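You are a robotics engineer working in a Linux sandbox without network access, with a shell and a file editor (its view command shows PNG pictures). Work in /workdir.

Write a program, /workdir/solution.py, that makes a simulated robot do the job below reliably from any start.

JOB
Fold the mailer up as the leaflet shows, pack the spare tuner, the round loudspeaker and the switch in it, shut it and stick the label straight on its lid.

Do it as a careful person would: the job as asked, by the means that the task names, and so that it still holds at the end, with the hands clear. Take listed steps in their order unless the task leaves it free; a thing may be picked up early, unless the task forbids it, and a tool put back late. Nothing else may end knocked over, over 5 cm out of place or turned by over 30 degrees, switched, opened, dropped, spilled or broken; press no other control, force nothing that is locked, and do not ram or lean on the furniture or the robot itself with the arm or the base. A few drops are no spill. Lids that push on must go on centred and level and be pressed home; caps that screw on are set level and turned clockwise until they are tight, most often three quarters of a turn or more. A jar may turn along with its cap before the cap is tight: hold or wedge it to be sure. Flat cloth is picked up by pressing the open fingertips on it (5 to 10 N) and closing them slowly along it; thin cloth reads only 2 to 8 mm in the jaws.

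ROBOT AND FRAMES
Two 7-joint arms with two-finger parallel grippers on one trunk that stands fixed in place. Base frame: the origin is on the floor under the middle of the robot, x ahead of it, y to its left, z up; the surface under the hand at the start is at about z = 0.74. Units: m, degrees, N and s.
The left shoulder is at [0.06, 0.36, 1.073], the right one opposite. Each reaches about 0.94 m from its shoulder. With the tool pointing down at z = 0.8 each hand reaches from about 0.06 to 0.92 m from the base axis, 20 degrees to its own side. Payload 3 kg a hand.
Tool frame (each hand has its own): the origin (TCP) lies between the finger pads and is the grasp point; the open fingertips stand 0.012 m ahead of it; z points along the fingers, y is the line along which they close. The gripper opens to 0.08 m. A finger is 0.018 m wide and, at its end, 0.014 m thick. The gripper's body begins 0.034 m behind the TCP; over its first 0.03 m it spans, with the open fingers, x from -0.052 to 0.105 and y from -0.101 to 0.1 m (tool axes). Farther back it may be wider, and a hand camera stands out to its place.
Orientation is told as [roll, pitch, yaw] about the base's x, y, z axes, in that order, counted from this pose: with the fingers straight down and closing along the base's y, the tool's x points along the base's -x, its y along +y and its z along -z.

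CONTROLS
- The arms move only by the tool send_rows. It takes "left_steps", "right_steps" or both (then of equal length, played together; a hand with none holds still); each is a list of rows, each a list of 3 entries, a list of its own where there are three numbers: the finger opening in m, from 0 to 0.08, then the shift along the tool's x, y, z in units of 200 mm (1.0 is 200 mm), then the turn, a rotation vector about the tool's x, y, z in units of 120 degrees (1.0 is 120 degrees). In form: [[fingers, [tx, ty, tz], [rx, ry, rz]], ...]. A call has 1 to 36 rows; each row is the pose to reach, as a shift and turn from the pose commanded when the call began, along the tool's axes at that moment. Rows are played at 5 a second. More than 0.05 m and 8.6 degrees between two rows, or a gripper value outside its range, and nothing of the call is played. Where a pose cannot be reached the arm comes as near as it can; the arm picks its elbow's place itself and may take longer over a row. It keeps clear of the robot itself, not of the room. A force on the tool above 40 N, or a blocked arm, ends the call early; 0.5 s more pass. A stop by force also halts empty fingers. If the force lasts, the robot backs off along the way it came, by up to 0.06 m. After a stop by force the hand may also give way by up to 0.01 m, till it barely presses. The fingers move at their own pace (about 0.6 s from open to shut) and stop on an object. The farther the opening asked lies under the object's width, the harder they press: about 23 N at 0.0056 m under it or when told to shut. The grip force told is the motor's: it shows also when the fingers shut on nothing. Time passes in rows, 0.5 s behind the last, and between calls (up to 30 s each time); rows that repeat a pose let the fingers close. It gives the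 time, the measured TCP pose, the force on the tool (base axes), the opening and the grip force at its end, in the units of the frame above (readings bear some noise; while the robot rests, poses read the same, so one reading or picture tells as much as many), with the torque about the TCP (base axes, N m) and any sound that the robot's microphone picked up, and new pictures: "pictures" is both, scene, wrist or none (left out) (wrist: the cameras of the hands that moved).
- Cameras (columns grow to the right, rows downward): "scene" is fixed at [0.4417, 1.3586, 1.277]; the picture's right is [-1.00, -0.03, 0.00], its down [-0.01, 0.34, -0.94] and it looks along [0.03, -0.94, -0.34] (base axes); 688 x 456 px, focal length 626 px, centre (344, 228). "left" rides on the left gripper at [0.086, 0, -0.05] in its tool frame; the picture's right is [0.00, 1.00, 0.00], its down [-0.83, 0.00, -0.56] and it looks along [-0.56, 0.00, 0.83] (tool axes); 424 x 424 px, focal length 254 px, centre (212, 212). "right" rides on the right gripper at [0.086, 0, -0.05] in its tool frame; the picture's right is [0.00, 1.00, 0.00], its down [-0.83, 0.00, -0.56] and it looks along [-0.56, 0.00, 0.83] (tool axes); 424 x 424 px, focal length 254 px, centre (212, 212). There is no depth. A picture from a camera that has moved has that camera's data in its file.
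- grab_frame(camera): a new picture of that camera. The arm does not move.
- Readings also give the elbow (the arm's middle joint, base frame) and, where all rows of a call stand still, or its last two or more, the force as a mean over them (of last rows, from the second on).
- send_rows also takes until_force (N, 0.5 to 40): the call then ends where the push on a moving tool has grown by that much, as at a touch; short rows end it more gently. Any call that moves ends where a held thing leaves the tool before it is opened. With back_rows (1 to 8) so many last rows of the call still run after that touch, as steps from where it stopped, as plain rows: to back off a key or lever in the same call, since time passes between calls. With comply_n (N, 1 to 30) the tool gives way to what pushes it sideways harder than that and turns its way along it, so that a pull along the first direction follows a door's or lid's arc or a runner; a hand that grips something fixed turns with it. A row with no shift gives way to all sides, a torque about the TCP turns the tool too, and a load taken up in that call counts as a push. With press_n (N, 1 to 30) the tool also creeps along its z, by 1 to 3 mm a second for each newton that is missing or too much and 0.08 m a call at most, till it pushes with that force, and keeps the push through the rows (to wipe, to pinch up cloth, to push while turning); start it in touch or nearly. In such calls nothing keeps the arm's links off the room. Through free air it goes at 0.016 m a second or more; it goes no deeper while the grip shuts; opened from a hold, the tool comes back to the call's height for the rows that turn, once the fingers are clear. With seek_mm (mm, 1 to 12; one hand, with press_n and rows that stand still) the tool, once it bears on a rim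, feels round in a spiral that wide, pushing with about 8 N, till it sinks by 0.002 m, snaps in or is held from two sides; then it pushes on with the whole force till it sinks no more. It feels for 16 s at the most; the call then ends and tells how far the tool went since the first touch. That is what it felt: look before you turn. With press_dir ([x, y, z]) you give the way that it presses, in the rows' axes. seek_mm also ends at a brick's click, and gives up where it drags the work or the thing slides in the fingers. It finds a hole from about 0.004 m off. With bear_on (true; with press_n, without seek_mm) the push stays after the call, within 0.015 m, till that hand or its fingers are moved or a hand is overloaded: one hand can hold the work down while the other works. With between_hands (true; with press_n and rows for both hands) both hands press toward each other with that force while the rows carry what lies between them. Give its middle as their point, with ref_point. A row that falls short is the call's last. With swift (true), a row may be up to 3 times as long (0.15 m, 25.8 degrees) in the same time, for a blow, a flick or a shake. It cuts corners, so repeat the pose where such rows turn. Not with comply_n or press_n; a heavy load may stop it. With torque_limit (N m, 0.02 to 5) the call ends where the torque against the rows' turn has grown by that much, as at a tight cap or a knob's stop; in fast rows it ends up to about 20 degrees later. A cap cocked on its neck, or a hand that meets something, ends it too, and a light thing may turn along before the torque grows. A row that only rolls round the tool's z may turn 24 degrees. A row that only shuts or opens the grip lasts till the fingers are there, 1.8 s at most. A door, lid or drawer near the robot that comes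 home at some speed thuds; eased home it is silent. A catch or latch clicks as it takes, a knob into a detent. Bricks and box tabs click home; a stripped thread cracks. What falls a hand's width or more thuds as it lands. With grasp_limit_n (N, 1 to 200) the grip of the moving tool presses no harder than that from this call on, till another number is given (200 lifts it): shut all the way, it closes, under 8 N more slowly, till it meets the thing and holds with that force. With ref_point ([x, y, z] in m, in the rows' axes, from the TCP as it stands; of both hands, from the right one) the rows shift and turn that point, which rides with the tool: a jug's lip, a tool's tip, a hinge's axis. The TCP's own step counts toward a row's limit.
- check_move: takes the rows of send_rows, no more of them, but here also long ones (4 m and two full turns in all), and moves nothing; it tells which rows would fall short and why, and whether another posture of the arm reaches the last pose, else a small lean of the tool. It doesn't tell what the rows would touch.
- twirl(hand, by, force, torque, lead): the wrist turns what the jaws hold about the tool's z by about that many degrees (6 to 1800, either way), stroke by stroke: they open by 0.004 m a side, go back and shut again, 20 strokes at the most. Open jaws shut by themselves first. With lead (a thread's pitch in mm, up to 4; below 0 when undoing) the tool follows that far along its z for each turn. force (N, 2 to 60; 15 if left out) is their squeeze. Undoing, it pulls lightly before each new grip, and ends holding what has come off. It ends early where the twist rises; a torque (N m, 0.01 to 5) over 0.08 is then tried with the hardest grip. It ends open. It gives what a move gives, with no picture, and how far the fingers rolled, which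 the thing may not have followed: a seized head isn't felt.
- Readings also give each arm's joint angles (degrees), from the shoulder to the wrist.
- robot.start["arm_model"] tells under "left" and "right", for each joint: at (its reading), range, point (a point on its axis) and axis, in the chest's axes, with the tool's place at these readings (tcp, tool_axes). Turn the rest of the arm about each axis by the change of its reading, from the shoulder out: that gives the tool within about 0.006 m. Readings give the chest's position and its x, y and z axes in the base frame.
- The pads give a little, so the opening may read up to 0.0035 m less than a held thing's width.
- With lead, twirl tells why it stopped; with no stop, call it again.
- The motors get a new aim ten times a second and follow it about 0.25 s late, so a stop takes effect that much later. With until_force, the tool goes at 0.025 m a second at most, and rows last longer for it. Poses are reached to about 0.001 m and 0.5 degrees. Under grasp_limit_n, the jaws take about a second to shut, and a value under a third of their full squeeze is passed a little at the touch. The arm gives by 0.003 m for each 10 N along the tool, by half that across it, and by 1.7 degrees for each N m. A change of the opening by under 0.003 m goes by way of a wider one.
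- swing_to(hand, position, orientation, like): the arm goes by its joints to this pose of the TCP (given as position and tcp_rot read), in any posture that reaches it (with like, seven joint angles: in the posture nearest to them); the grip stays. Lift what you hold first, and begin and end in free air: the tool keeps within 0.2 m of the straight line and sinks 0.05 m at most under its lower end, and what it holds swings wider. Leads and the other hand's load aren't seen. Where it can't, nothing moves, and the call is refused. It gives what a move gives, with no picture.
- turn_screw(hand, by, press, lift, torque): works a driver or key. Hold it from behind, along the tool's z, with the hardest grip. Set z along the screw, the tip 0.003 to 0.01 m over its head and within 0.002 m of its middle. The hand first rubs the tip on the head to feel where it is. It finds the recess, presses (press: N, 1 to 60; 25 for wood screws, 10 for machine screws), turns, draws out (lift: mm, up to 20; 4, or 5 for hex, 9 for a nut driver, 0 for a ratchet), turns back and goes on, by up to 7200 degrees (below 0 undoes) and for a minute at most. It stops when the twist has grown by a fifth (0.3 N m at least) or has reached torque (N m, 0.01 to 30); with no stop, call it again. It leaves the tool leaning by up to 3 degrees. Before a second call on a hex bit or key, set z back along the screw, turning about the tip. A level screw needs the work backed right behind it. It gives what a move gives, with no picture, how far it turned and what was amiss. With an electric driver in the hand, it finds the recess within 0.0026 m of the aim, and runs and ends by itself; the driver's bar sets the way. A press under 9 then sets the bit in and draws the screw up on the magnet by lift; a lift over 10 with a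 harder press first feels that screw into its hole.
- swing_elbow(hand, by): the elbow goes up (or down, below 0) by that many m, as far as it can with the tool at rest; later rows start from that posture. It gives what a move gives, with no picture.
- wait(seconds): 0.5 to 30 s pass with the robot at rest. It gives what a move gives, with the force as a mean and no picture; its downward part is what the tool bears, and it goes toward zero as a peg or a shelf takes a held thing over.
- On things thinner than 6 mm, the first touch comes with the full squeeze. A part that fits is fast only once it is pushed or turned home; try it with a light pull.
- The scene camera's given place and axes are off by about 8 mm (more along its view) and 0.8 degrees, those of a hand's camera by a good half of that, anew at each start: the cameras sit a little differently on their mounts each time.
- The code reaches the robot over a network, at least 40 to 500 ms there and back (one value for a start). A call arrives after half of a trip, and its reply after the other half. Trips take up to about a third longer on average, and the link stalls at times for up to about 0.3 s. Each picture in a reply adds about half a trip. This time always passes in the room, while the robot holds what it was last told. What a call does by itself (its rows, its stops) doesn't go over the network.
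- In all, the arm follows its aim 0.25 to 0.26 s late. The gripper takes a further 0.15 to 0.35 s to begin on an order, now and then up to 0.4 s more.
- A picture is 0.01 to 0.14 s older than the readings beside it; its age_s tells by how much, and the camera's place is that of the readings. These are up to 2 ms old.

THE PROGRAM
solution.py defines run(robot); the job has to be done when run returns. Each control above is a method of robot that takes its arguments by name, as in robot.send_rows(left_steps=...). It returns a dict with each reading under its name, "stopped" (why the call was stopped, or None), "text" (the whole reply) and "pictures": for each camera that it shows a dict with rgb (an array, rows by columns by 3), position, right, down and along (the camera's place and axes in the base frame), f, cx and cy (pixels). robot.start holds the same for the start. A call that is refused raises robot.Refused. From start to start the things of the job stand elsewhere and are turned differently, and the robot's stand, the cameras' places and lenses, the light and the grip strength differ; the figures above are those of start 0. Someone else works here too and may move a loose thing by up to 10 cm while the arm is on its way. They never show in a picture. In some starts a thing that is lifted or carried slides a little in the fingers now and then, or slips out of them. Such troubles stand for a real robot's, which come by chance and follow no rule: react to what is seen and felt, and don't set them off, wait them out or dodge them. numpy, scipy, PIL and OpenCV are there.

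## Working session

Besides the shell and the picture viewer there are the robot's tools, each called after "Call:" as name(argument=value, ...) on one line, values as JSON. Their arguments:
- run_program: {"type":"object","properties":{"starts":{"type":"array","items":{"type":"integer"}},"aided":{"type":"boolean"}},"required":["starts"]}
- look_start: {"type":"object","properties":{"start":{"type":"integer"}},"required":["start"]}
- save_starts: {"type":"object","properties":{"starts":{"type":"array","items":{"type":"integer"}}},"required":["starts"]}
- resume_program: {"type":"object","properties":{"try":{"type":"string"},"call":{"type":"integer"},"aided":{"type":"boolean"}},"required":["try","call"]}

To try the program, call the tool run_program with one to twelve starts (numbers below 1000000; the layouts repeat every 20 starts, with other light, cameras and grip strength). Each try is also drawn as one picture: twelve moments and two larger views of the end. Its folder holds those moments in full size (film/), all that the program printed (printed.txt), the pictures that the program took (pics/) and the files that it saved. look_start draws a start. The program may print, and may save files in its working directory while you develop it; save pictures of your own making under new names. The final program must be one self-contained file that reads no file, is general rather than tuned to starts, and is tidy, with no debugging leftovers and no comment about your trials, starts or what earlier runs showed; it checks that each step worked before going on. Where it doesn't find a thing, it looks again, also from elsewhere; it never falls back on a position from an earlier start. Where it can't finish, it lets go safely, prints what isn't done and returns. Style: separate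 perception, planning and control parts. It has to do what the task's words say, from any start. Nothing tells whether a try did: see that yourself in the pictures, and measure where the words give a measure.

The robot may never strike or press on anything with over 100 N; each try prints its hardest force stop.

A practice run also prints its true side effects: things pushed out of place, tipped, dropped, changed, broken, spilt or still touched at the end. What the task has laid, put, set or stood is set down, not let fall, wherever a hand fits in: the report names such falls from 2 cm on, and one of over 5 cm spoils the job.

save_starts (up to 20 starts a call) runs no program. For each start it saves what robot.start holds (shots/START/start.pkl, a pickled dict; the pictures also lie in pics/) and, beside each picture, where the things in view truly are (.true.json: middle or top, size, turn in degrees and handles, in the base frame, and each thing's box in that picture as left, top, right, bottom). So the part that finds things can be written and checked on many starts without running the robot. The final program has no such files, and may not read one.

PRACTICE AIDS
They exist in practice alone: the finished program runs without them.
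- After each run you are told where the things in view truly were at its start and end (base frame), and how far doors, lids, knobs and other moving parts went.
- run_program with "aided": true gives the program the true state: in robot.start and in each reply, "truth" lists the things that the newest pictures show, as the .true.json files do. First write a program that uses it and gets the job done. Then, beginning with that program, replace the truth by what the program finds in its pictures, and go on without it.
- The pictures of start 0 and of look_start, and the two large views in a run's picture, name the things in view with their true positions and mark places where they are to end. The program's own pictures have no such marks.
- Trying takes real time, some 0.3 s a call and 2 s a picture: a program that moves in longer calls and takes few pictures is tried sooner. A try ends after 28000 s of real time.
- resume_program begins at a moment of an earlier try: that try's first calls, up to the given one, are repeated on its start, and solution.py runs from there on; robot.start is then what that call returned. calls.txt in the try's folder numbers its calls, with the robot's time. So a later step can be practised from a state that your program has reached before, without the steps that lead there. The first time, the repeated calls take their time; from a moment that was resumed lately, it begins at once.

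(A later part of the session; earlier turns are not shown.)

```bash
cd /workdir && cat src/plan.py && cat src/ctl.py
```

```text
class Room:
    """What stands round the mailer: blocks on the table, the leaflet, the wall on the right, the table's near edge."""

    def __init__(self, wall_y):
        self.blocks, self.leaflet, self.wall_y, self.edge_x = {}, None, wall_y, 0.0

    def add(self, name, frame, half_x, half_y, height):
        self.blocks[name] = frame, vec(half_x, half_y, height)

    def clearance(self, points):
        """How far each point is from the nearest obstacle; below zero inside of one."""
        distance = points[..., 1] - self.wall_y
        for frame, size in self.blocks.values():
            beyond = np.abs(frame.to_local(points)) - size
            distance = np.minimum(distance, np.linalg.norm(np.maximum(beyond, 0), axis=-1) + np.minimum(beyond.max(-1), 0))
        if self.leaflet is not None:
            x, y, z = np.moveaxis(self.leaflet.to_local(points), -1, 0)
            face = np.maximum(z * cos(LEAFLET_SLOPE) - y * sin(LEAFLET_SLOPE), z - 268)
            distance = np.minimum(distance, np.maximum(face, np.maximum(np.abs(x) - 215, y - 280)))
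        return distance


class ArmModel:
    """An arm's kinematics in the base frame, from the model that the robot tells at the start."""

    def __init__(self, start, hand):
        model, chest = start['arm_model'][hand], np.array(start['chest axes']).T
        origin = np.array(start['chest position'])
        self.hand = hand
        self.at, self.limits = np.array(model['at']), np.array(model['range'])
        self.points = 1000 * (np.array(model['point']) @ chest.T + origin)
        self.axes = np.array(model['axis']) @ chest.T
        self.tcp = 1000 * (chest @ model['tcp'] + origin)
        self.tool = chest @ np.array(model['tool_axes']).T

    def forward(self, joints):
        """For rows of joint angles: the joints' points with the TCP behind them, their axes, the tool's axes."""
        count = len(joints)
        rotation, shift, points, axes = np.tile(np.eye(3), (count, 1, 1)), np.zeros((count, 3)), [], []
        for k, (point, axis) in enumerate(zip(self.points, self.axes)):
            own = Rotation.from_rotvec(np.outer(np.radians(joints[:, k] - self.at[k]), axis)).as_matrix()
            points.append(rotation @ point + shift)
            axes.append(rotation @ axis)
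            rotation = rotation @ own
            shift = points[-1] - rotation @ point
        return np.stack(points + [rotation @ self.tcp + shift], 1), np.stack(axes, 1), rotation @ self.tool

    def approach(self, joints, pose, rounds):
        """Move by the least joint motion towards a pose, as the robot does; also gives points, Jacobians, misfits."""
        for _ in range(rounds):
            points, axes, tool = self.forward(joints)
            jacobian = np.concatenate([np.cross(axes, points[:, 7:] - points[:, :7]) / 1000, axes], 2)
            error = np.c_[(pose[:3] - points[:, 7]) / 1000,
                          Rotation.from_matrix(tool_axes(pose[3:6]) @ tool.transpose(0, 2, 1)).as_rotvec()]
            square = jacobian.transpose(0, 2, 1) @ jacobian + 1e-4 * np.eye(6)
            step = np.degrees(jacobian @ np.linalg.solve(square, error[..., None]))[..., 0]
            joints = joints + step / np.maximum(1, np.abs(step).max(1, keepdims=True) / 30)
        return joints, points, jacobian, np.linalg.norm(error, axis=1)

    def strain(self, joints, points, jacobian, misfit, other, room):
        """How near each posture is to joint limits, singular poses, the other arm and the room."""
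        margin = np.minimum(joints - self.limits[:, 0], self.limits[:, 1] - joints).min(1)
        weakest = np.linalg.svd(jacobian, compute_uv=False)[:, -1]
        apart = np.linalg.norm(outline_points(points)[:, :, None] - other, axis=3).min((1, 2))
        return np.c_[np.exp(np.minimum(9, (9 - margin) / 5)), np.exp((0.05 - weakest) / 0.025),
                     np.exp((150 - apart) / 30), np.exp((room.wall_y + 130 - points[:, 2:7, 1].min(1)) / 20),
                     np.exp((85 - room.clearance(outline_points(points)[:, :9]).min(1)) / 10),
                     np.exp((1130 - points[:, 3, 2]) / 40), np.exp((170 + SIDE[self.hand] * points[:, 3, 1]) / 40),
                     np.abs(joints[:, 2]) / 400, 200 * misfit]

    def halfway(self, first, last):
        """A pose, with its joint angles, on the way between two postures, up and away from the trunk."""
        joints = (first + last)[None] / 2
        ends = self.forward(np.array([first, last]))[0][:, 7]
        point = np.r_[max(ends[:, 0].mean(), 480), ends[:, 1].mean(), ends[:, 2].max() + 20]
        pose = np.r_[point, posture_of(self.forward(joints)[2][0]), 0]
        return pose, self.approach(joints, pose, 12)[0][0]

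    def best_posture(self, poses, other, room):
        """The joint angles at the first pose from which the arm follows all the poses most easily, and that strain."""
        random = np.random.default_rng(0)
        heading = SIDE[self.hand] * bearing(poses[0][:2] - self.points[0, :2])
        swivel = random.uniform(-50, 90, 90)
        seeds = np.c_[heading - swivel, random.uniform(-10, 45, 90), swivel, np.full(90, 130),
                      random.uniform(-140, 140, 90), random.uniform(-15, 80, 90), random.uniform(-200, 110, 90)]
        joints = start = wrap(self.approach(seeds, poses[0], 25)[0], self.limits.mean(1))
        worst = 0
        for pose in poses:
            state = self.approach(joints, pose, 3)
            joints, worst = state[0], np.maximum(worst, self.strain(*state, other, room))
        best = worst.sum(1).argmin()
        self.worst = worst[best]
        return start[best], worst[best].sum()


def outline_points(points):
    """Points along the forearm, the wrist and the hand."""
    return np.concatenate([np.linspace(points[:, a], points[:, b], 4, axis=1) for a, b in ((3, 4), (4, 6), (6, 7))], 1)


def dense(poses, step=35.0, angle=12.0):
    """The path with poses put in between, each azimuth reached the short way round."""
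    out = [np.array(poses[0], float)]
    for pose in poses[1:]:
        pose = np.r_[pose[:3], wrap(pose[3], out[-1][3]), pose[4:]]
        change = pose - out[-1]
        count = int(np.ceil(max(np.linalg.norm(change[:3]) / step, np.linalg.norm(change[3:6]) / angle, 1e-6)))
        out.extend(np.linspace(out[-1], pose, count + 1)[1:])
    return np.array(out)


def raised(pose, height):
    return np.r_[pose[:2], max(pose[2], height), pose[3:]]


def on_side(side, poses):
    """Poses that were planned for the mailer's right, for the given side."""
    poses = np.array(poses, float)
    if side == 'left':
        poses[..., [0, 5]] *= -1
        poses[..., 3] = 180 - poses[..., 3]
    return poses


def ear_pose(wall, angle, gap=0.0):
    """One finger of the open hand stands behind the right ear of a wall, the ear being at this angle."""
    way = -1 if wall == 'front' else 1
    along, push = vec(cos(angle), -way * sin(angle)), vec(-sin(angle), -way * cos(angle))
    if wall == 'front':
        hinge, posture, height = vec(EAR_X, -BASE_Y), (-90, 0, 0), 26
    else:
        hinge = vec(EAR_X, BASE_Y + np.interp(angle, (0, 40, 90, 160), (6, 0, 0, 8)))
        posture = [np.interp(angle, (0, 20, 80, 160), values)
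                   for values in ((-32, -45, -90, -85), (24, 22, 18, 24), (0, 0, 0, 6))]
        height = np.interp(angle, (0, 90), (26, 30))
    radius = np.interp(angle, (0, 45, 90, 135), (39, 35, 34, 37))
    middle = hinge + radius * along - (gap + CARD / 2 + np.abs(push) @ (8.0, 8.6)) * push
    return make_pose((*middle, height), posture, 80, (0, 47, 6))


def rolled(pose, angle):
    """A pose whose camera side faces right, rolled with the box about the right crease."""
    crease = vec(BASE_X, 0, CARD / 2)
    return np.r_[crease + turn((0, 1, 0), angle) @ (pose[:3] - crease), pose[3], pose[4] + angle, pose[5:]]


def flap_pose(angle, gap=0.0):
    """The shut fingers stand behind the rim of the right flap, the flap being at this angle."""
    rim = arc_point((BASE_X, 0), (1, 0), angle, 114, CARD / 2)
    return make_pose(rim, (-90, 0, 0), 0, (0, 14 + gap, TIP - 11))


def roll_pose(angle, grip, pitch=0.0):
    """The inner finger has pushed the right inner wall over by this angle; the outer one stands outside."""
    crease = vec(BASE_X - TOP * sin(angle / 2), 0, CARD / 2 + WALL + TOP * cos(angle / 2))
    along, outside = vec(-sin(angle), 0, cos(angle)), vec(cos(angle), 0, sin(angle))
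    point = crease + 42 * along + outside * CARD / 2
    return make_pose(point, (-90, pitch, 0), grip, (0, grip / 2 + np.interp(angle, (80, 100), (13, 1)), TIP))


# Per part: width in the jaws, length, height; the jaws hold it so far from its middle and so high over its bottom.
PARTS = {
    'loudspeaker': dict(width=50, length=50, height=22, offset=0, over=10, place=(5, 8), posture=(-90, 12, 0)),
    'tuner': dict(width=40, length=71, height=15, offset=26, over=5, place=(-46.5, 0), posture=(-90, 0, -14)),
    'switch': dict(width=30, length=54, height=19, offset=18, over=6, place=(52.5, -8), posture=(-90, 0, 14)),
}


def part_pick(part, foot, azimuth):
    """The open jaws stand round a part whose bottom has its middle at `foot`."""
    point = foot + part['offset'] * vec(cos(azimuth), sin(azimuth), 0) + (0, 0, part['over'])
    return make_pose(point, (azimuth, part['posture'][1], 0), min(80, part['width'] + 26), (0, 0, TIP))


def part_place(part):
    """The held part meets the mailer's floor; at a side it leans, to keep the finger off the wall."""
    (x, y), posture = part['place'], part['posture']
    if not posture[2]:
        return raised(make_pose((x, y, CARD + part['over']), posture, 0, (0, 0, TIP)), 28.5)
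    inward = np.sign(x) * part['width'] / 2
    return make_pose((x - inward, y - part['offset'], CARD + 0.5), posture, 0, (0, inward, TIP + part['over']))


def lid_point(lid, along, outside=0.0, x=0.0, tuck=None):
    """A point of the lid, which leans forward by `lid`; with the tuck flap's angle, a point of that flap."""
    point, angle = vec(x, BASE_Y, CARD / 2 + WALL), lid
    if tuck is not None:
        point, angle = lid_point(lid, TUCK_Y - LID_Y, x=x), lid + tuck
    return point + along * vec(0, -sin(angle), cos(angle)) + outside * vec(0, cos(angle), sin(angle))


def wing_pose(angle, gap=0.0):
    """A corner of one fingertip stands behind the right wing, the wing being at this angle."""
    hinge = lid_point(np.interp(angle, (0, 20, 60, 100, 160), (0, 5, 4, 0, -6)), 58, x=WING_X)
    along, outside = vec(cos(angle), -sin(angle), 0), vec(sin(angle), cos(angle), 0)
    radius = np.interp(angle, (0, 45), (31, 36))
    posture = [np.interp(angle, (0, 30, 160), values) for values in ((-5, -15, -85), (32, 31, 26), (0, 1, 8))]
    return make_pose(hinge + radius * along + (gap + CARD / 2) * outside, posture, 80, (-FINGER_X, 54, TIP))


def fork_pose(angle, grip):
    """The jaws stand loosely round the right end of the tuck flap, and lean forward by this angle."""
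    crease = lid_point(0, 0, x=50, tuck=0)
    return swung(make_pose(crease + (0, 0, 10), (0, 12, 0), grip, (0, 0, TIP)), crease, (1, 0, 0), angle)


def tuck_pose(lid, tuck, gap=0.0):
    """The fingertips bear on the tuck flap: first with their ends on its rim, then with their edges on its face."""
    angle = lid + tuck
    pitch = np.interp(angle, (105, 165), (15, 30))
    radius = np.interp(angle, (105, 106, 165), (TUCK, TUCK - FINGER_X, 31))
    at = (-FINGER_X if angle > 105.5 else 0, 0, TIP + gap)
    return make_pose(lid_point(lid, radius, CARD / 2, 28, tuck), (-90, pitch, 0), 40, at)


def lid_pose(lid, gap=0.0):
    """The fingertips bear on the middle of the lid from behind."""
    posture = (90, np.interp(lid, (60, 90), (20, 0)), 0)
    return make_pose(lid_point(lid, 52, CARD / 2 + gap, -28), posture, 40, (-FINGER_X, 0, TIP))


LABEL_X, LABEL_Y = 40.0, 33.0


def label_pose(slope, swing, grip, bend):
    """In the label's frame: the lower pad, sloping and swung to the left, meets the near edge, bent up by `bend`."""
    edge = vec(0, -11 - 22 * cos(bend), 22 * sin(bend))
    pose = make_pose(edge, (0, 0, 90 - slope), grip, (0, grip / 2, 0))
    axes = tool_axes(pose[3:6])
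    pose = swung(pose, pose[:3] + (TIP - 7) * axes[:, 2], axes[:, 1], abs(swing))
    return on_side('right' if swing >= 0 else 'left', pose)


def view_pose(target, distance, posture):
    """The hand's camera looks at the target with the part of its picture that the fingers leave free."""
    return make_pose(target, posture, 80, vec(86, 0, -50) + distance * vec(-sin(22), 0, cos(22)))


class Trouble(Exception):
    """A step didn't go as it should."""


def wrist_middle(hand, point):
    """The azimuth in the middle of what the wrist can turn to, with the tool at this point."""
    return bearing(np.asarray(point[:2]) - SHOULDER[hand]) + (225.0 if hand == 'right' else 135.0)


class Arms:
    """Drives both arms along paths of poses in the base frame and keeps track of their aims."""

    def __init__(self, robot):
        self.robot = robot
        self.reading = robot.start
        self.clicks = 0
        self.aim = {}
        for hand in HANDS:
            self.aim[hand] = self.pose(hand)

    def note(self, reply):
        if 'left_position' in reply:
            self.reading = reply
        self.clicks += str(reply.get('heard', '')).count('click')
        return reply

    def pose(self, hand):
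        """The measured pose."""
        point = vec(*self.reading[hand + '_position']) * 1000
        level = Rotation.from_euler('xyz', self.reading[hand + '_tcp_rot'], degrees=True)
        posture = (level * Rotation.from_euler('z', 180, degrees=True)).as_euler('ZYX', degrees=True)
        known = hand in self.aim
        posture[0] = wrap(posture[0], self.aim[hand][3] if known else wrist_middle(hand, point))
        return np.r_[point, posture, self.aim[hand][6] if known else min(80.0, self.opening(hand))]

    def opening(self, hand):
        return self.reading[hand + '_gripper_width'] * 1000

    def force(self, hand):
        return vec(*self.reading.get(hand + '_mean force', self.reading[hand + '_ft_force']))

    def rows(self, paths, speed, spin):
        """Each hand's poses at five a second; the hands pass their waypoints together."""
        now = {hand: self.aim[hand] for hand in paths}
        rows = {hand: [] for hand in paths}
        for k in range(max(len(path) for path in paths.values())):
            goal, count = {}, 1
            for hand, path in paths.items():
                goal[hand] = path[min(k, len(path) - 1)].copy()
                goal[hand][3] = wrap(goal[hand][3], now[hand][3])
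                step = goal[hand] - now[hand]
                seconds = max(np.linalg.norm(step[:3]) / speed, np.linalg.norm(step[3:6]) / spin)
                count = max(count, int(np.ceil(5 * seconds - 1e-6)))
            for hand in paths:
                part = np.linspace(now[hand], goal[hand], count + 1)[1:]
                part[:, 6] = goal[hand][6]
                rows[hand].extend(part)
            now = goal
        return rows

    def steps(self, hand, rows):
        start, axes = self.aim[hand][:3], tool_axes(self.aim[hand][3:6])
        return [[float(row[6]) / 1000, (axes.T @ (row[:3] - start) / 200).tolist(),
                 (Rotation.from_matrix(axes.T @ tool_axes(row[3:6])).as_rotvec(degrees=True) / 120).tolist()]
                for row in rows]

    def move(self, paths, speed=200.0, spin=35.0, rest=0, **options):
        """Play the hands' paths together; tell why the move was stopped, or None."""
        paths = {hand: np.atleast_2d(np.array(path, float)) for hand, path in paths.items()}
        rows = {hand: part + part[-1:] * rest for hand, part in self.rows(paths, speed, spin).items()}
        total, done = len(next(iter(rows.values()))), 0
        while done < total:
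            count = min(36, total - done)
            while any(np.abs(part[done + count - 1] - self.aim[hand])[3:6].sum() > 160 for hand, part in rows.items()):
                count -= 1
            steps = {hand + '_steps': self.steps(hand, part[done:done + count]) for hand, part in rows.items()}
            reply = self.note(self.robot.send_rows(**steps, **options))
            stopped = reply['stopped'] or next((key for key in reply if 'out of reach' in key), None)
            slack = re.search(r'row (\d+).*left the tool', stopped or '')
            done += min(count, int(slack[1])) if slack else count
            for hand, part in rows.items():
                self.aim[hand] = part[done - 1].copy()
                if stopped:
                    self.aim[hand] = self.pose(hand)
            if stopped and not slack:
                return stopped
        return None

    def wait(self, seconds):
        for part in np.diff(span(0, seconds, 30)):
            self.note(self.robot.wait(seconds=float(part)))

    def look(self, camera):
        return self.note(self.robot.grab_frame(camera=camera))['pictures'][camera]

    def joints(self, hand):
        return np.array(self.reading[hand + '_joint angles'])

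    def swing(self, hand, pose, joints):
        """Go by the joints to a pose, in the posture nearest to these angles; tell whether there was a way."""
        level = Rotation.from_euler('ZYX', pose[3:6], degrees=True) * Rotation.from_euler('z', 180, degrees=True)
        try:
            reply = self.note(self.robot.swing_to(hand=hand, position=(pose[:3] / 1000).tolist(), like=joints.tolist(),
                                                  orientation=level.as_euler('xyz', degrees=True).tolist()))
        except self.robot.Refused:
            return False
        self.aim[hand] = np.r_[pose[:6], self.aim[hand][6]]
        if reply['stopped']:
            self.aim[hand] = self.pose(hand)
            raise Trouble(reply['stopped'])
        return True
```

```bash
cd /workdir && cat src/steps.py
```

```text
TIP = 12.3
FINGER_X = 8.6
HIGH = 285.0
BACK_CHAIN = TUCK_Y + TUCK - BASE_Y


def press_pose(x, y, posture, grip, z=CARD):
    """The fingertips stand over this place, their lowest corner at this height."""
    droop = np.abs(tool_axes(posture)[2, :2]) @ (FINGER_X - 1, grip / 2 + 13)
    return make_pose((x, y, z + droop), posture, grip, (0, 0, TIP))


def arc_point(crease, outward, angle, radius, under):
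    """A point of a panel that stands at this angle, `under` below the middle of the card."""
    reach = radius * cos(angle) + under * sin(angle)
    return vec(crease[0] + outward[0] * reach, crease[1] + outward[1] * reach,
               CARD / 2 + radius * sin(angle) - under * cos(angle))


def push_pose(crease, outward, length, angle, posture, grip, gap=0.0, depth=9.0):
    """The fingers' narrow side pushes a panel from behind: at its rim while it is low, then on its face."""
    axes = tool_axes(posture)
    face = -np.sign(axes[:2, 0] @ outward)
    slope = bearing((-axes[:2, 2] @ outward, -axes[2, 2]))
    if angle <= slope:
        point, at = arc_point(crease, outward, angle, length, CARD / 2), (face * (FINGER_X + gap), 0, TIP - depth)
    else:
        point, at = arc_point(crease, outward, angle, length - depth, CARD / 2 + gap), (face * FINGER_X, 0, TIP)
    return make_pose(point, posture, grip, at)


class Job:
    def __init__(self, robot):
        self.arms = Arms(robot)
        self.box = None
        self.angles = {}
        self.models = {hand: ArmModel(robot.start, hand) for hand in HANDS}
        self.room = Room(min(-460, 1000 * robot.start['right_elbow'][1] - 130))
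        self.mounts = {hand: np.zeros(len(MOUNT_SPREAD)) for hand in HANDS}

    def here(self, hand):
        return self.box.local(self.arms.aim[hand])

    def go(self, paths, **options):
        """Move along paths given in the mailer's frame."""
        stopped = self.arms.move({hand: self.box.place(path) for hand, path in paths.items()}, **options)
        if stopped and 'until_force' not in options:
            raise Trouble(stopped)
        return stopped

    def force(self, hand):
        return self.box.axes.T @ self.arms.force(hand)

    def best_posture(self, hand, poses):
        other = OTHER[hand]
        beside = outline_points(self.models[other].forward(self.arms.joints(other)[None])[0])[0]
        return self.models[hand].best_posture(dense(poses), beside, self.room)

    def travel(self, hand, pose, joints, splits=2):
        """Swing to a pose of the base frame; where there is no direct way, by way of postures in between."""
        if self.arms.swing(hand, pose, joints):
            return
        if not splits:
            raise Trouble(f'the {hand} arm finds no way')
        log('   split', hand)
        self.travel(hand, *self.models[hand].halfway(self.arms.joints(hand), joints), splits - 1)
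        self.travel(hand, pose, joints, splits - 1)

    def enter(self, hand, path, then=()):
        """Come down on the path's first pose from high above, in a posture that can follow all of the path."""
        above = raised(path[0], HIGH)
        self.go({hand: shifted(raised(self.here(hand), HIGH))})
        joints, strain = self.best_posture(hand, [*self.box.place([above, *path]), *then])
        self.planned(hand, joints, strain)
        self.travel(hand, self.box.place(above), joints)
        self.go({hand: [shifted(raised(path[0], path[0][2] + 25)), path[0]]})

    def hop(self, hand, goal, height):
        self.go({hand: [raised(self.here(hand), height), raised(goal, height), goal]})

    def park(self, hand):
        """Draw the hand straight up, then out to its own side."""
        top = raised(self.here(hand), HIGH)
        self.go({hand: top})
        goal = self.box.local(vec(400, self.box.origin[1] * 0.4 - SIDE[hand] * 300, 740 + HIGH, 180, 0, 0, top[6]))
        joints, strain = self.best_posture(hand, self.box.place([goal]))
        self.travel(hand, self.box.place(goal), joints)

    def sight(self, hand, target, distance, posture):
        """Take a picture of a point from about this posture; from farther back where the arm would strain."""
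        back = np.r_[SHOULDER[hand] - target[:2], 0]
        axis, options = np.cross((0, 0, 1), back) / np.linalg.norm(back), []
        for lean, swing in ((0, 0), (12, 0), (0, 30), (0, -30), (24, 0), (12, 30), (12, -30), (-12, 0), (24, 30), (24, -30)):
            pose = swung(view_pose(target, distance, posture + vec(swing, 0, 0)), target, axis, lean)
            joints, strain = self.best_posture(hand, [pose])
            options.append((strain + 0.3 * len(options), pose, joints))
            if strain < 1.5:
                break
        strain, pose, joints = min(options, key=lambda option: option[0])
        log('   sight', hand, posture, len(options), round(strain, 1))
        self.arms.move({hand: raised(self.arms.aim[hand], TABLE + HIGH)})
        self.travel(hand, pose, joints)
        if self.arms.aim[hand][6] < 80:
            self.arms.move({hand: shifted(self.arms.aim[hand], grip=80)}, rest=2)
        self.arms.wait(0.5)
        return View(self.arms.look(hand), self.mounts[hand])

    def press(self, hand, pose, newtons=20.0):
        """Set the fingertips down from just above and bear on the card."""
        self.go({hand: shifted(pose, z=-5)}, speed=7, rest=2)
        missing = newtons - self.force(hand)[2]
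        self.go({hand: shifted(self.here(hand), z=-np.clip(0.4 * missing, -3, 6))}, speed=7, rest=2)
        self.report('pressed', hand)

    def lift(self, hand, by=30.0):
        self.go({hand: shifted(self.here(hand), z=by)})

    def raise_front_wall(self):
        lifter = 'right' if self.box.axes[1, 1] > 0 else 'left'
        holder = OTHER[lifter]
        crease, outward, posture = (0, -BASE_Y), vec(0, -1), (-90, 0, 0)

        def prise(angle, radius):
            return make_pose(arc_point(crease, outward, angle, radius, 1.5), posture, 50, (-FINGER_X, 0, TIP))

        def push(angle, gap):
            return push_pose(crease, outward, 54.5, angle, posture, 50, gap)

        hold = press_pose(0, 26, (90, 15, 0), 80)
        self.park(lifter)
        self.enter(holder, [shifted(hold, z=6), shifted(hold, y=104)])
        self.enter(lifter, [shifted(prise(0, 59), z=6), push(45, 0)])
        self.press(holder, hold, 26)
        self.go({lifter: shifted(prise(0, 59), z=-0.3)}, speed=6)
        self.go({lifter: shifted(prise(0, 50), z=-0.2)}, speed=5, rest=2)
        for _ in range(4):
            self.report('edge', lifter)
            missing = 17 + self.force(lifter)[1]
            if missing < 1.5:
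                break
            self.go({lifter: shifted(self.here(lifter), y=min(0.5 * missing, 4))}, speed=5, rest=2)
        rim = self.box.local(self.arms.pose(lifter))[1] + FINGER_X
        radius = rim + 54.5 - self.here(lifter)[1] - FINGER_X
        crease = (0, rim + 54.5)
        self.go({lifter: [prise(angle, radius) for angle in span(3, 45, 3)]})
        self.report('prised', lifter)
        self.go({lifter: [prise(36, 53), prise(26, 57), prise(15, 62)]}, speed=40)
        self.report('released', lifter)
        hold = press_pose(0, 130, (90, 8, 0), 80)
        self.hop(holder, shifted(hold, z=6), 35)
        self.press(holder, hold)
        crease = (0, -BASE_Y)
        self.enter(lifter, [push(14, 8), *[push(angle, 0) for angle in (45, 90, 140)]])
        self.go({lifter: [push(14, 4), push(14, -2)]}, speed=20)
        self.go({lifter: [push(angle, -2) for angle in span(14, 140, 8)]}, speed=80, rest=2)
        self.report('over', lifter)
        self.arms.wait(30)
        self.report('held', lifter)
        self.go({lifter: [push(angle, 1) for angle in span(140, 70, 8)]}, speed=80)
        self.report('back', lifter)
        self.angles['front wall'] = 82
        self.go({lifter: shifted(self.here(lifter), z=70), holder: shifted(self.here(holder), z=110)})

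    def take_front_wall(self, hand, x, lean=0.0, frames=(), then=()):
        pose = on_side(hand, make_pose((x, -BASE_Y, 42), (0, lean, 0), 44))
        self.enter(hand, [shifted(pose, z=35), pose], [*[frame.place(pose) for frame in frames], *then])
        self.go({hand: pose}, speed=80)
        self.go({hand: shifted(pose, grip=0)}, rest=3)
        self.report('gripped', hand)

    def drag(self, hand, frames):
        held = self.here(hand)
        stopped = self.arms.move({hand: [frame.place(held) for frame in frames]}, speed=80, spin=20)
        self.box = frames[-1]
        self.report('dragged', hand)

    def relocate(self):
        self.park('left')
        self.park('right')
        goal = Frame((390, -70, 740), -90)
        frames = [Frame(self.box.origin + (goal.origin - self.box.origin) * t,
                        self.box.yaw + wrap(goal.yaw - self.box.yaw) * t) for t in np.linspace(0, 1, 10)]
        self.take_front_wall('left', 72, 0, frames)
        self.drag('left', frames)

    def crease_back_wall(self):
        x = self.here('left')[0]
        hold = press_pose(68, 76, (83, 14, 15), 0)
        self.enter('right', [shifted(hold, z=6)])
        self.press('right', hold)

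        def carried(angle):
            return make_pose(arc_point((x, BASE_Y), (0, -1), angle, 2 * BASE_Y, 0), (180, 0, angle / 4), 0, (0, 0, 40.5))

        for top in (45, 55):
            self.go({'left': [carried(angle) for angle in span(0, top, 5)]}, speed=60, rest=2)
            self.report('base up', 'left', 'scene')
            self.arms.wait(10)
            self.go({'left': [carried(angle) for angle in span(top, 25, 5)]}, speed=60, rest=2)
            self.report('base half', 'left')
            self.lift('right', 70)
            self.go({'left': [carried(angle) for angle in span(25, 0, 5)]}, speed=60, rest=2)
            self.report('base down', 'left', 'scene')
            break
        self.angles['back wall'] = 19
        self.let_go('left')

    def raise_back_wall(self):
        def push(angle, gap, depth=12):
            return push_pose((10, BASE_Y), vec(0, 1), BACK_CHAIN, angle, (-90, -25, 0), 50, gap, depth)

        hold = press_pose(-192, 0, (180, 5, 0), 50)
        self.enter('left', [shifted(hold, z=6)])
        self.enter('right', [push(12, 25), *[push(angle, 0) for angle in span(12, 146, 20)]])
        self.press('left', hold)
        self.go({'right': [push(12, 0), push(20, 0), push(30, 0)]}, speed=30, rest=2)
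        self.report('30', 'right', 'scene')
        for a, b in ((30, 60), (60, 100), (100, 146)):
            self.go({'right': [push(angle, 0) for angle in span(a, b, 5)]}, speed=100, rest=2)
            self.report(b, 'right', 'scene')
        self.arms.wait(30)
        self.report('held', 'right')
        self.go({'right': [push(angle, 0) for angle in span(146, 70, 5)]}, speed=100, rest=2)
        self.report('back', 'right', 'scene')
        self.angles['back wall'] = 80
        self.go({'right': shifted(self.here('right'), y=15, z=20)})
        self.park('right')

    def let_go(self, hand):
        self.go({hand: shifted(self.here(hand), grip=40)}, rest=2)
        self.go({hand: shifted(self.here(hand), y=-8, z=60)})

    def fold_ears(self, side):
        anchor = OTHER[side]
        self.park(side)
        frames = [Frame((505, -5 if side == 'right' else -120, 740), -90)]
        self.take_front_wall(anchor, 72, 15, frames)
        self.drag(anchor, frames)
        self.go({anchor: shifted(self.here(anchor), z=-2)}, speed=10)
        for wall in ('front', 'back'):
            def at(angle, gap=0.0):
                return on_side(side, ear_pose(wall, angle, gap))

            start = at(0, 16 if wall == 'back' else 10)
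            outside = shifted(start, x=SIDE[side] * (35 if wall == 'back' else 0), z=45)
            self.enter(side, [outside, start, *[at(angle) for angle in span(0, 160, 20)]])
            self.go({side: [shifted(outside, z=-45), start]}, speed=80)
            self.report('at ' + wall, side, side)
            for a, b in ((0, 45), (45, 90), (90, 130), (130, 160)):
                self.go({side: [at(angle) for angle in span(a, b, 8)]}, speed=70, rest=2)
                self.report(b, side + ' ' + anchor)
            self.arms.wait(8)
            self.report('held', side, 'scene ' + side)
            self.go({side: [at(angle, 2) for angle in span(160, 75, 10)] + [at(75, 25)]}, speed=70)
            self.report('back', side, side)
            self.angles[f'{side} {wall} ear'] = 90
        self.let_go(anchor)
        self.report('ears', None, 'scene')

    def crease_side(self, side):
        self.park(OTHER[side])
        frames = [Frame((505, -30 if side == 'right' else -120, 740), -90)]
        held = make_pose((62, -BASE_Y, 42), (0, -14, 0), 0)
        path = on_side(side, [shifted(rolled(held, angle), z=1) for angle in span(0, 52, 6)])
        self.take_front_wall(side, 62, -14, frames, frames[-1].place(path))
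        self.drag(side, frames)
        self.go({side: path}, speed=60, spin=20, rest=2)
        self.report('rolled', side)
        self.arms.wait(10)
        self.go({side: [*path[::-1], on_side(side, held)]}, speed=60, spin=20, rest=2)
        self.report('level', side, 'scene')
        self.angles[side + ' outer wall'] = 24
        self.let_go(side)

    def roll(self, side, stages, pitch=0.0):
        self.go({side: on_side(side, [roll_pose(*stage, pitch) for stage in stages])}, speed=40, rest=2)
        self.report(stages[-1], side + ' ' + OTHER[side])

    def roll_side(self, side):
        anchor = OTHER[side]
        self.park(side)
        self.take_front_wall(anchor, 72 if side == 'right' else 66, 24)
        self.go({anchor: shifted(self.here(anchor), z=-3)}, speed=10)
        rise = on_side(side, [flap_pose(angle) for angle in span(18, 90, 8)])
        start = on_side(side, flap_pose(18, 12))
        self.enter(side, [start, *rise, on_side(side, roll_pose(120, 50))])
        self.go({side: rise}, speed=60, rest=2)
        self.report('90', side + ' ' + anchor, 'scene')
        self.roll(side, [(10, 12), (25, 30), (40, 45), (55, 60), (70, 70), (85, 70)])
        self.arms.wait(6)
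        self.roll(side, [(95, 70), (105, 66), (112, 50), (125, 44), (132, 40)])
        if side == 'right':
            self.arms.wait(4)
            self.roll(side, [(125, 44), (113, 49)])

    def lock_side(self, side):
        anchor = OTHER[side]

        def push(angle, gap=0):
            rim = arc_point((-50, BASE_Y), (0, 1), angle, BACK_CHAIN, CARD / 2 + gap)
            return on_side(side, make_pose(rim, (180, 15, 0), 0, (0, -14, TIP - 14)))

        def pinch(grip, z, **options):
            self.go({side: on_side(side, make_pose((BASE_X - 3.5, -2, z), (-90, 4, 12), grip))}, speed=12, rest=4, **options)
            self.report((grip, z), side)

        self.let_go(anchor)
        if side == 'left':
            self.park(anchor)
        else:
            self.enter(anchor, [push(68, 25), push(80), push(90)])
            self.go({anchor: [push(angle) for angle in span(68, 90, 5)]}, speed=40, rest=2)
            self.report('90', side + ' ' + anchor)
        self.roll(side, [(135, 40), (143, 34)], 4)
        DIG[0] = 1
        for grips in ((31, 28), (24, 20), (16, 12)):
            self.go({side: on_side(side, [make_pose((BASE_X + 2, -2, 41), (-90, 4, 12), grip, (0, -grip / 2, -7)) for grip in grips])}, speed=8, spin=15, rest=3)
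            self.report(grips, side)
        pinch(0, 32, grasp_limit_n=16)
        pinch(0, 29, grasp_limit_n=5)
        pinch(0, 24)
        pinch(0, 21)
        pinch(0, 18)
        self.go({side: shifted(self.here(side), grip=24)}, rest=3, grasp_limit_n=200)
        self.report(('opened', self.arms.clicks), side)
        self.lift(side, 60)
        self.report('open', side + ' ' + anchor, side)
        self.angles.update({side + ' outer wall': 90, side + ' wall top': 90, side + ' inner wall': 90, 'back wall': 84})
        if side == 'right':
            self.go({anchor: shifted(self.here(anchor), y=40, z=20)})
        self.report('free', side + ' ' + anchor, 'scene')
        self.box = true_box(); DIG[0] = 0

    def seat(self, side):
        pose = on_side(side, press_pose(BASE_X - 6, -14, (-90, 0, 0), 0, WALL + CARD + 1))
        self.enter(side, [shifted(pose, z=6)])
        self.press(side, pose, 24)
        self.lift(side, 40)
        self.report('seated', side, 'scene')
        self.park(side)

    def pack(self, name):
        part, hand = PARTS[name], 'left'
        foot, yaw = true_part(name)
        foot, yaw = self.box.to_local(foot), yaw - self.box.yaw
        place = part_place(part)
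        options = []
        for azimuth in (yaw, yaw + 180):
            pick = part_pick(part, foot, azimuth)
            place[6] = pick[6]
            carry = [raised(pick, 130), np.r_[-230, -40, 130, place[3:]], raised(place, 110), place]
            options.append((self.best_posture(hand, self.box.place([raised(pick, HIGH), pick, *carry]))[1], pick, carry))
        _, pick, carry = min(options, key=lambda option: option[0])
        log('strains', [o[0] for o in options])
        self.enter(hand, [shifted(pick, z=30), pick], self.box.place(carry))
        self.go({hand: pick}, speed=60, rest=1)
        self.report('round', hand, hand)
        self.go({hand: shifted(pick, grip=0)}, rest=3)
        self.report('held', hand)
        carry = shifted(np.array(carry), grip=0)
        self.go({hand: carry[:-1]})
        self.report('above', hand, hand)
        self.go({hand: shifted(carry[-1], z=6)}, speed=80)
        self.go({hand: carry[-1]}, speed=10, rest=2)
        self.report('down', hand, hand)
        self.go({hand: shifted(carry[-1], grip=self.arms.opening(hand) + 6)}, rest=3)
        self.go({hand: shifted(self.here(hand), z=90)}, speed=80)
        self.report('left', hand, hand)
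        foot, yaw = true_part(name)
        log('   lies', self.box.to_local(foot), wrap(yaw - self.box.yaw, 0, 180))

    def take_side_wall(self, hand, frames=()):
        pose = on_side(hand, make_pose((BASE_X - 3.5, -28, 42), (-90, 22, 0), 34))
        self.enter(hand, [shifted(pose, z=35), pose], [frame.place(pose) for frame in frames])
        self.go({hand: pose}, speed=80)
        self.go({hand: shifted(pose, grip=0)}, rest=3)
        self.report('gripped', hand)
        if frames:
            self.drag(hand, frames)
        self.go({hand: shifted(self.here(hand), z=-2)}, speed=10)

    def fold_wing(self, side):
        anchor = OTHER[side]
        self.park(side)
        self.take_side_wall(anchor, [Frame((505, -5 if side == 'right' else -70, 740), -90)])

        def at(angle, gap=0.0):
            return on_side(side, wing_pose(angle, gap))

        self.enter(side, [shifted(at(0, 14), x=SIDE[side] * 20), *[at(angle) for angle in span(0, 160, 20)]])
        self.go({side: at(0, 14)}, speed=80)
        for a, b in ((0, 45), (45, 90), (90, 130), (130, 160)):
            self.go({side: [at(angle) for angle in span(a, b, 8)]}, speed=70, rest=2)
            self.report(b, side + ' ' + anchor, 'scene' if b in (90, 160) else None)
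        self.arms.wait(8)
        self.go({side: [at(angle, 2) for angle in span(160, 80, 10)] + [at(80, 30)]}, speed=70)
        self.report('back', side, side)
        self.angles[side + ' lid wing'] = 95
        if side == 'left':
            self.leave_side_wall(anchor)
        self.report('wing', None, 'scene')

    def leave_side_wall(self, hand):
        self.go({hand: shifted(self.here(hand), grip=30)}, rest=2)
        self.go({hand: shifted(self.here(hand), y=-20, z=50)})

    def crease_tuck(self):
        path = [fork_pose(angle, 6) for angle in span(0, 80, 8)]
        self.go({'right': shifted(self.here('right'), x=30)})
        self.enter('right', [shifted(path[0], z=55, grip=40), *path])
        self.go({'right': shifted(path[0], grip=40)}, speed=80)
        self.go({'right': path[0]}, rest=3)
        self.report('fork', 'left right', 'scene')
        self.go({'right': path[:6]}, rest=2)
        self.report('40', 'left right', 'scene')
        self.go({'right': path[5:]}, rest=2)
        self.report('80', 'left right', 'scene')
        back = fork_pose(36, 30)
        self.go({'right': path[:3:-1]})
        self.go({'right': back}, rest=2)
        self.go({'right': shifted(back, y=-35, z=48)})
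        self.report('out', 'left right', 'scene')
        self.angles['tuck flap'] = 40
        self.leave_side_wall('left')

    def shut(self):
        alone = [(0, 34), (1, 45), (3, 60), (5, 70), (8, 80), (14, 85), (20, 88), (28, 90), (36, 92)]
        both = [(36, 92), (44, 100), (50, 110), (56, 111), (62, 111), (68, 109)]
        self.park('right')
        self.park('left')
        self.enter('right', [tuck_pose(*alone[0], 10), *[tuck_pose(*stage) for stage in alone + both]])
        for part in (alone[:3], alone[3:6], alone[6:]):
            self.go({'right': [tuck_pose(*stage) for stage in part]}, speed=50, rest=2)
            self.report(part[-1], 'right', 'scene')
        self.angles.update({'back wall': 90, 'lid': 36, 'tuck flap': 92})
        self.enter('left', [lid_pose(36, 8), lid_pose(60), lid_pose(90)])
        self.angles.update({'lid': 90, 'tuck flap': 90})
        for part in (both[:3], both[3:5], both[5:]):
            self.go({'right': [tuck_pose(*stage) for stage in part], 'left': [lid_pose(lid) for lid, _ in part]}, speed=40, rest=2)
            self.report(part[-1], 'right left', 'scene')
        self.go({'right': shifted(self.here('right'), y=-12, z=6), 'left': lid_pose(72)}, speed=30, rest=2)
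        self.report(72, 'right left', 'scene')
        self.go({'right': shifted(self.here('right'), y=-30, z=40), 'left': lid_pose(76)}, speed=60)
        DIG[0] = 1
        for lid in (84, 90, 94):
            self.go({'left': lid_pose(lid)}, speed=20, rest=2)
            self.report(lid, 'left', 'scene')
        self.arms.wait(10)
        self.go({'left': shifted(self.here('left'), z=60)}, speed=30, rest=2)
        self.report('free', 'left', 'scene right')
        self.arms.wait(20)
        self.report('later', 'left', 'scene')
```

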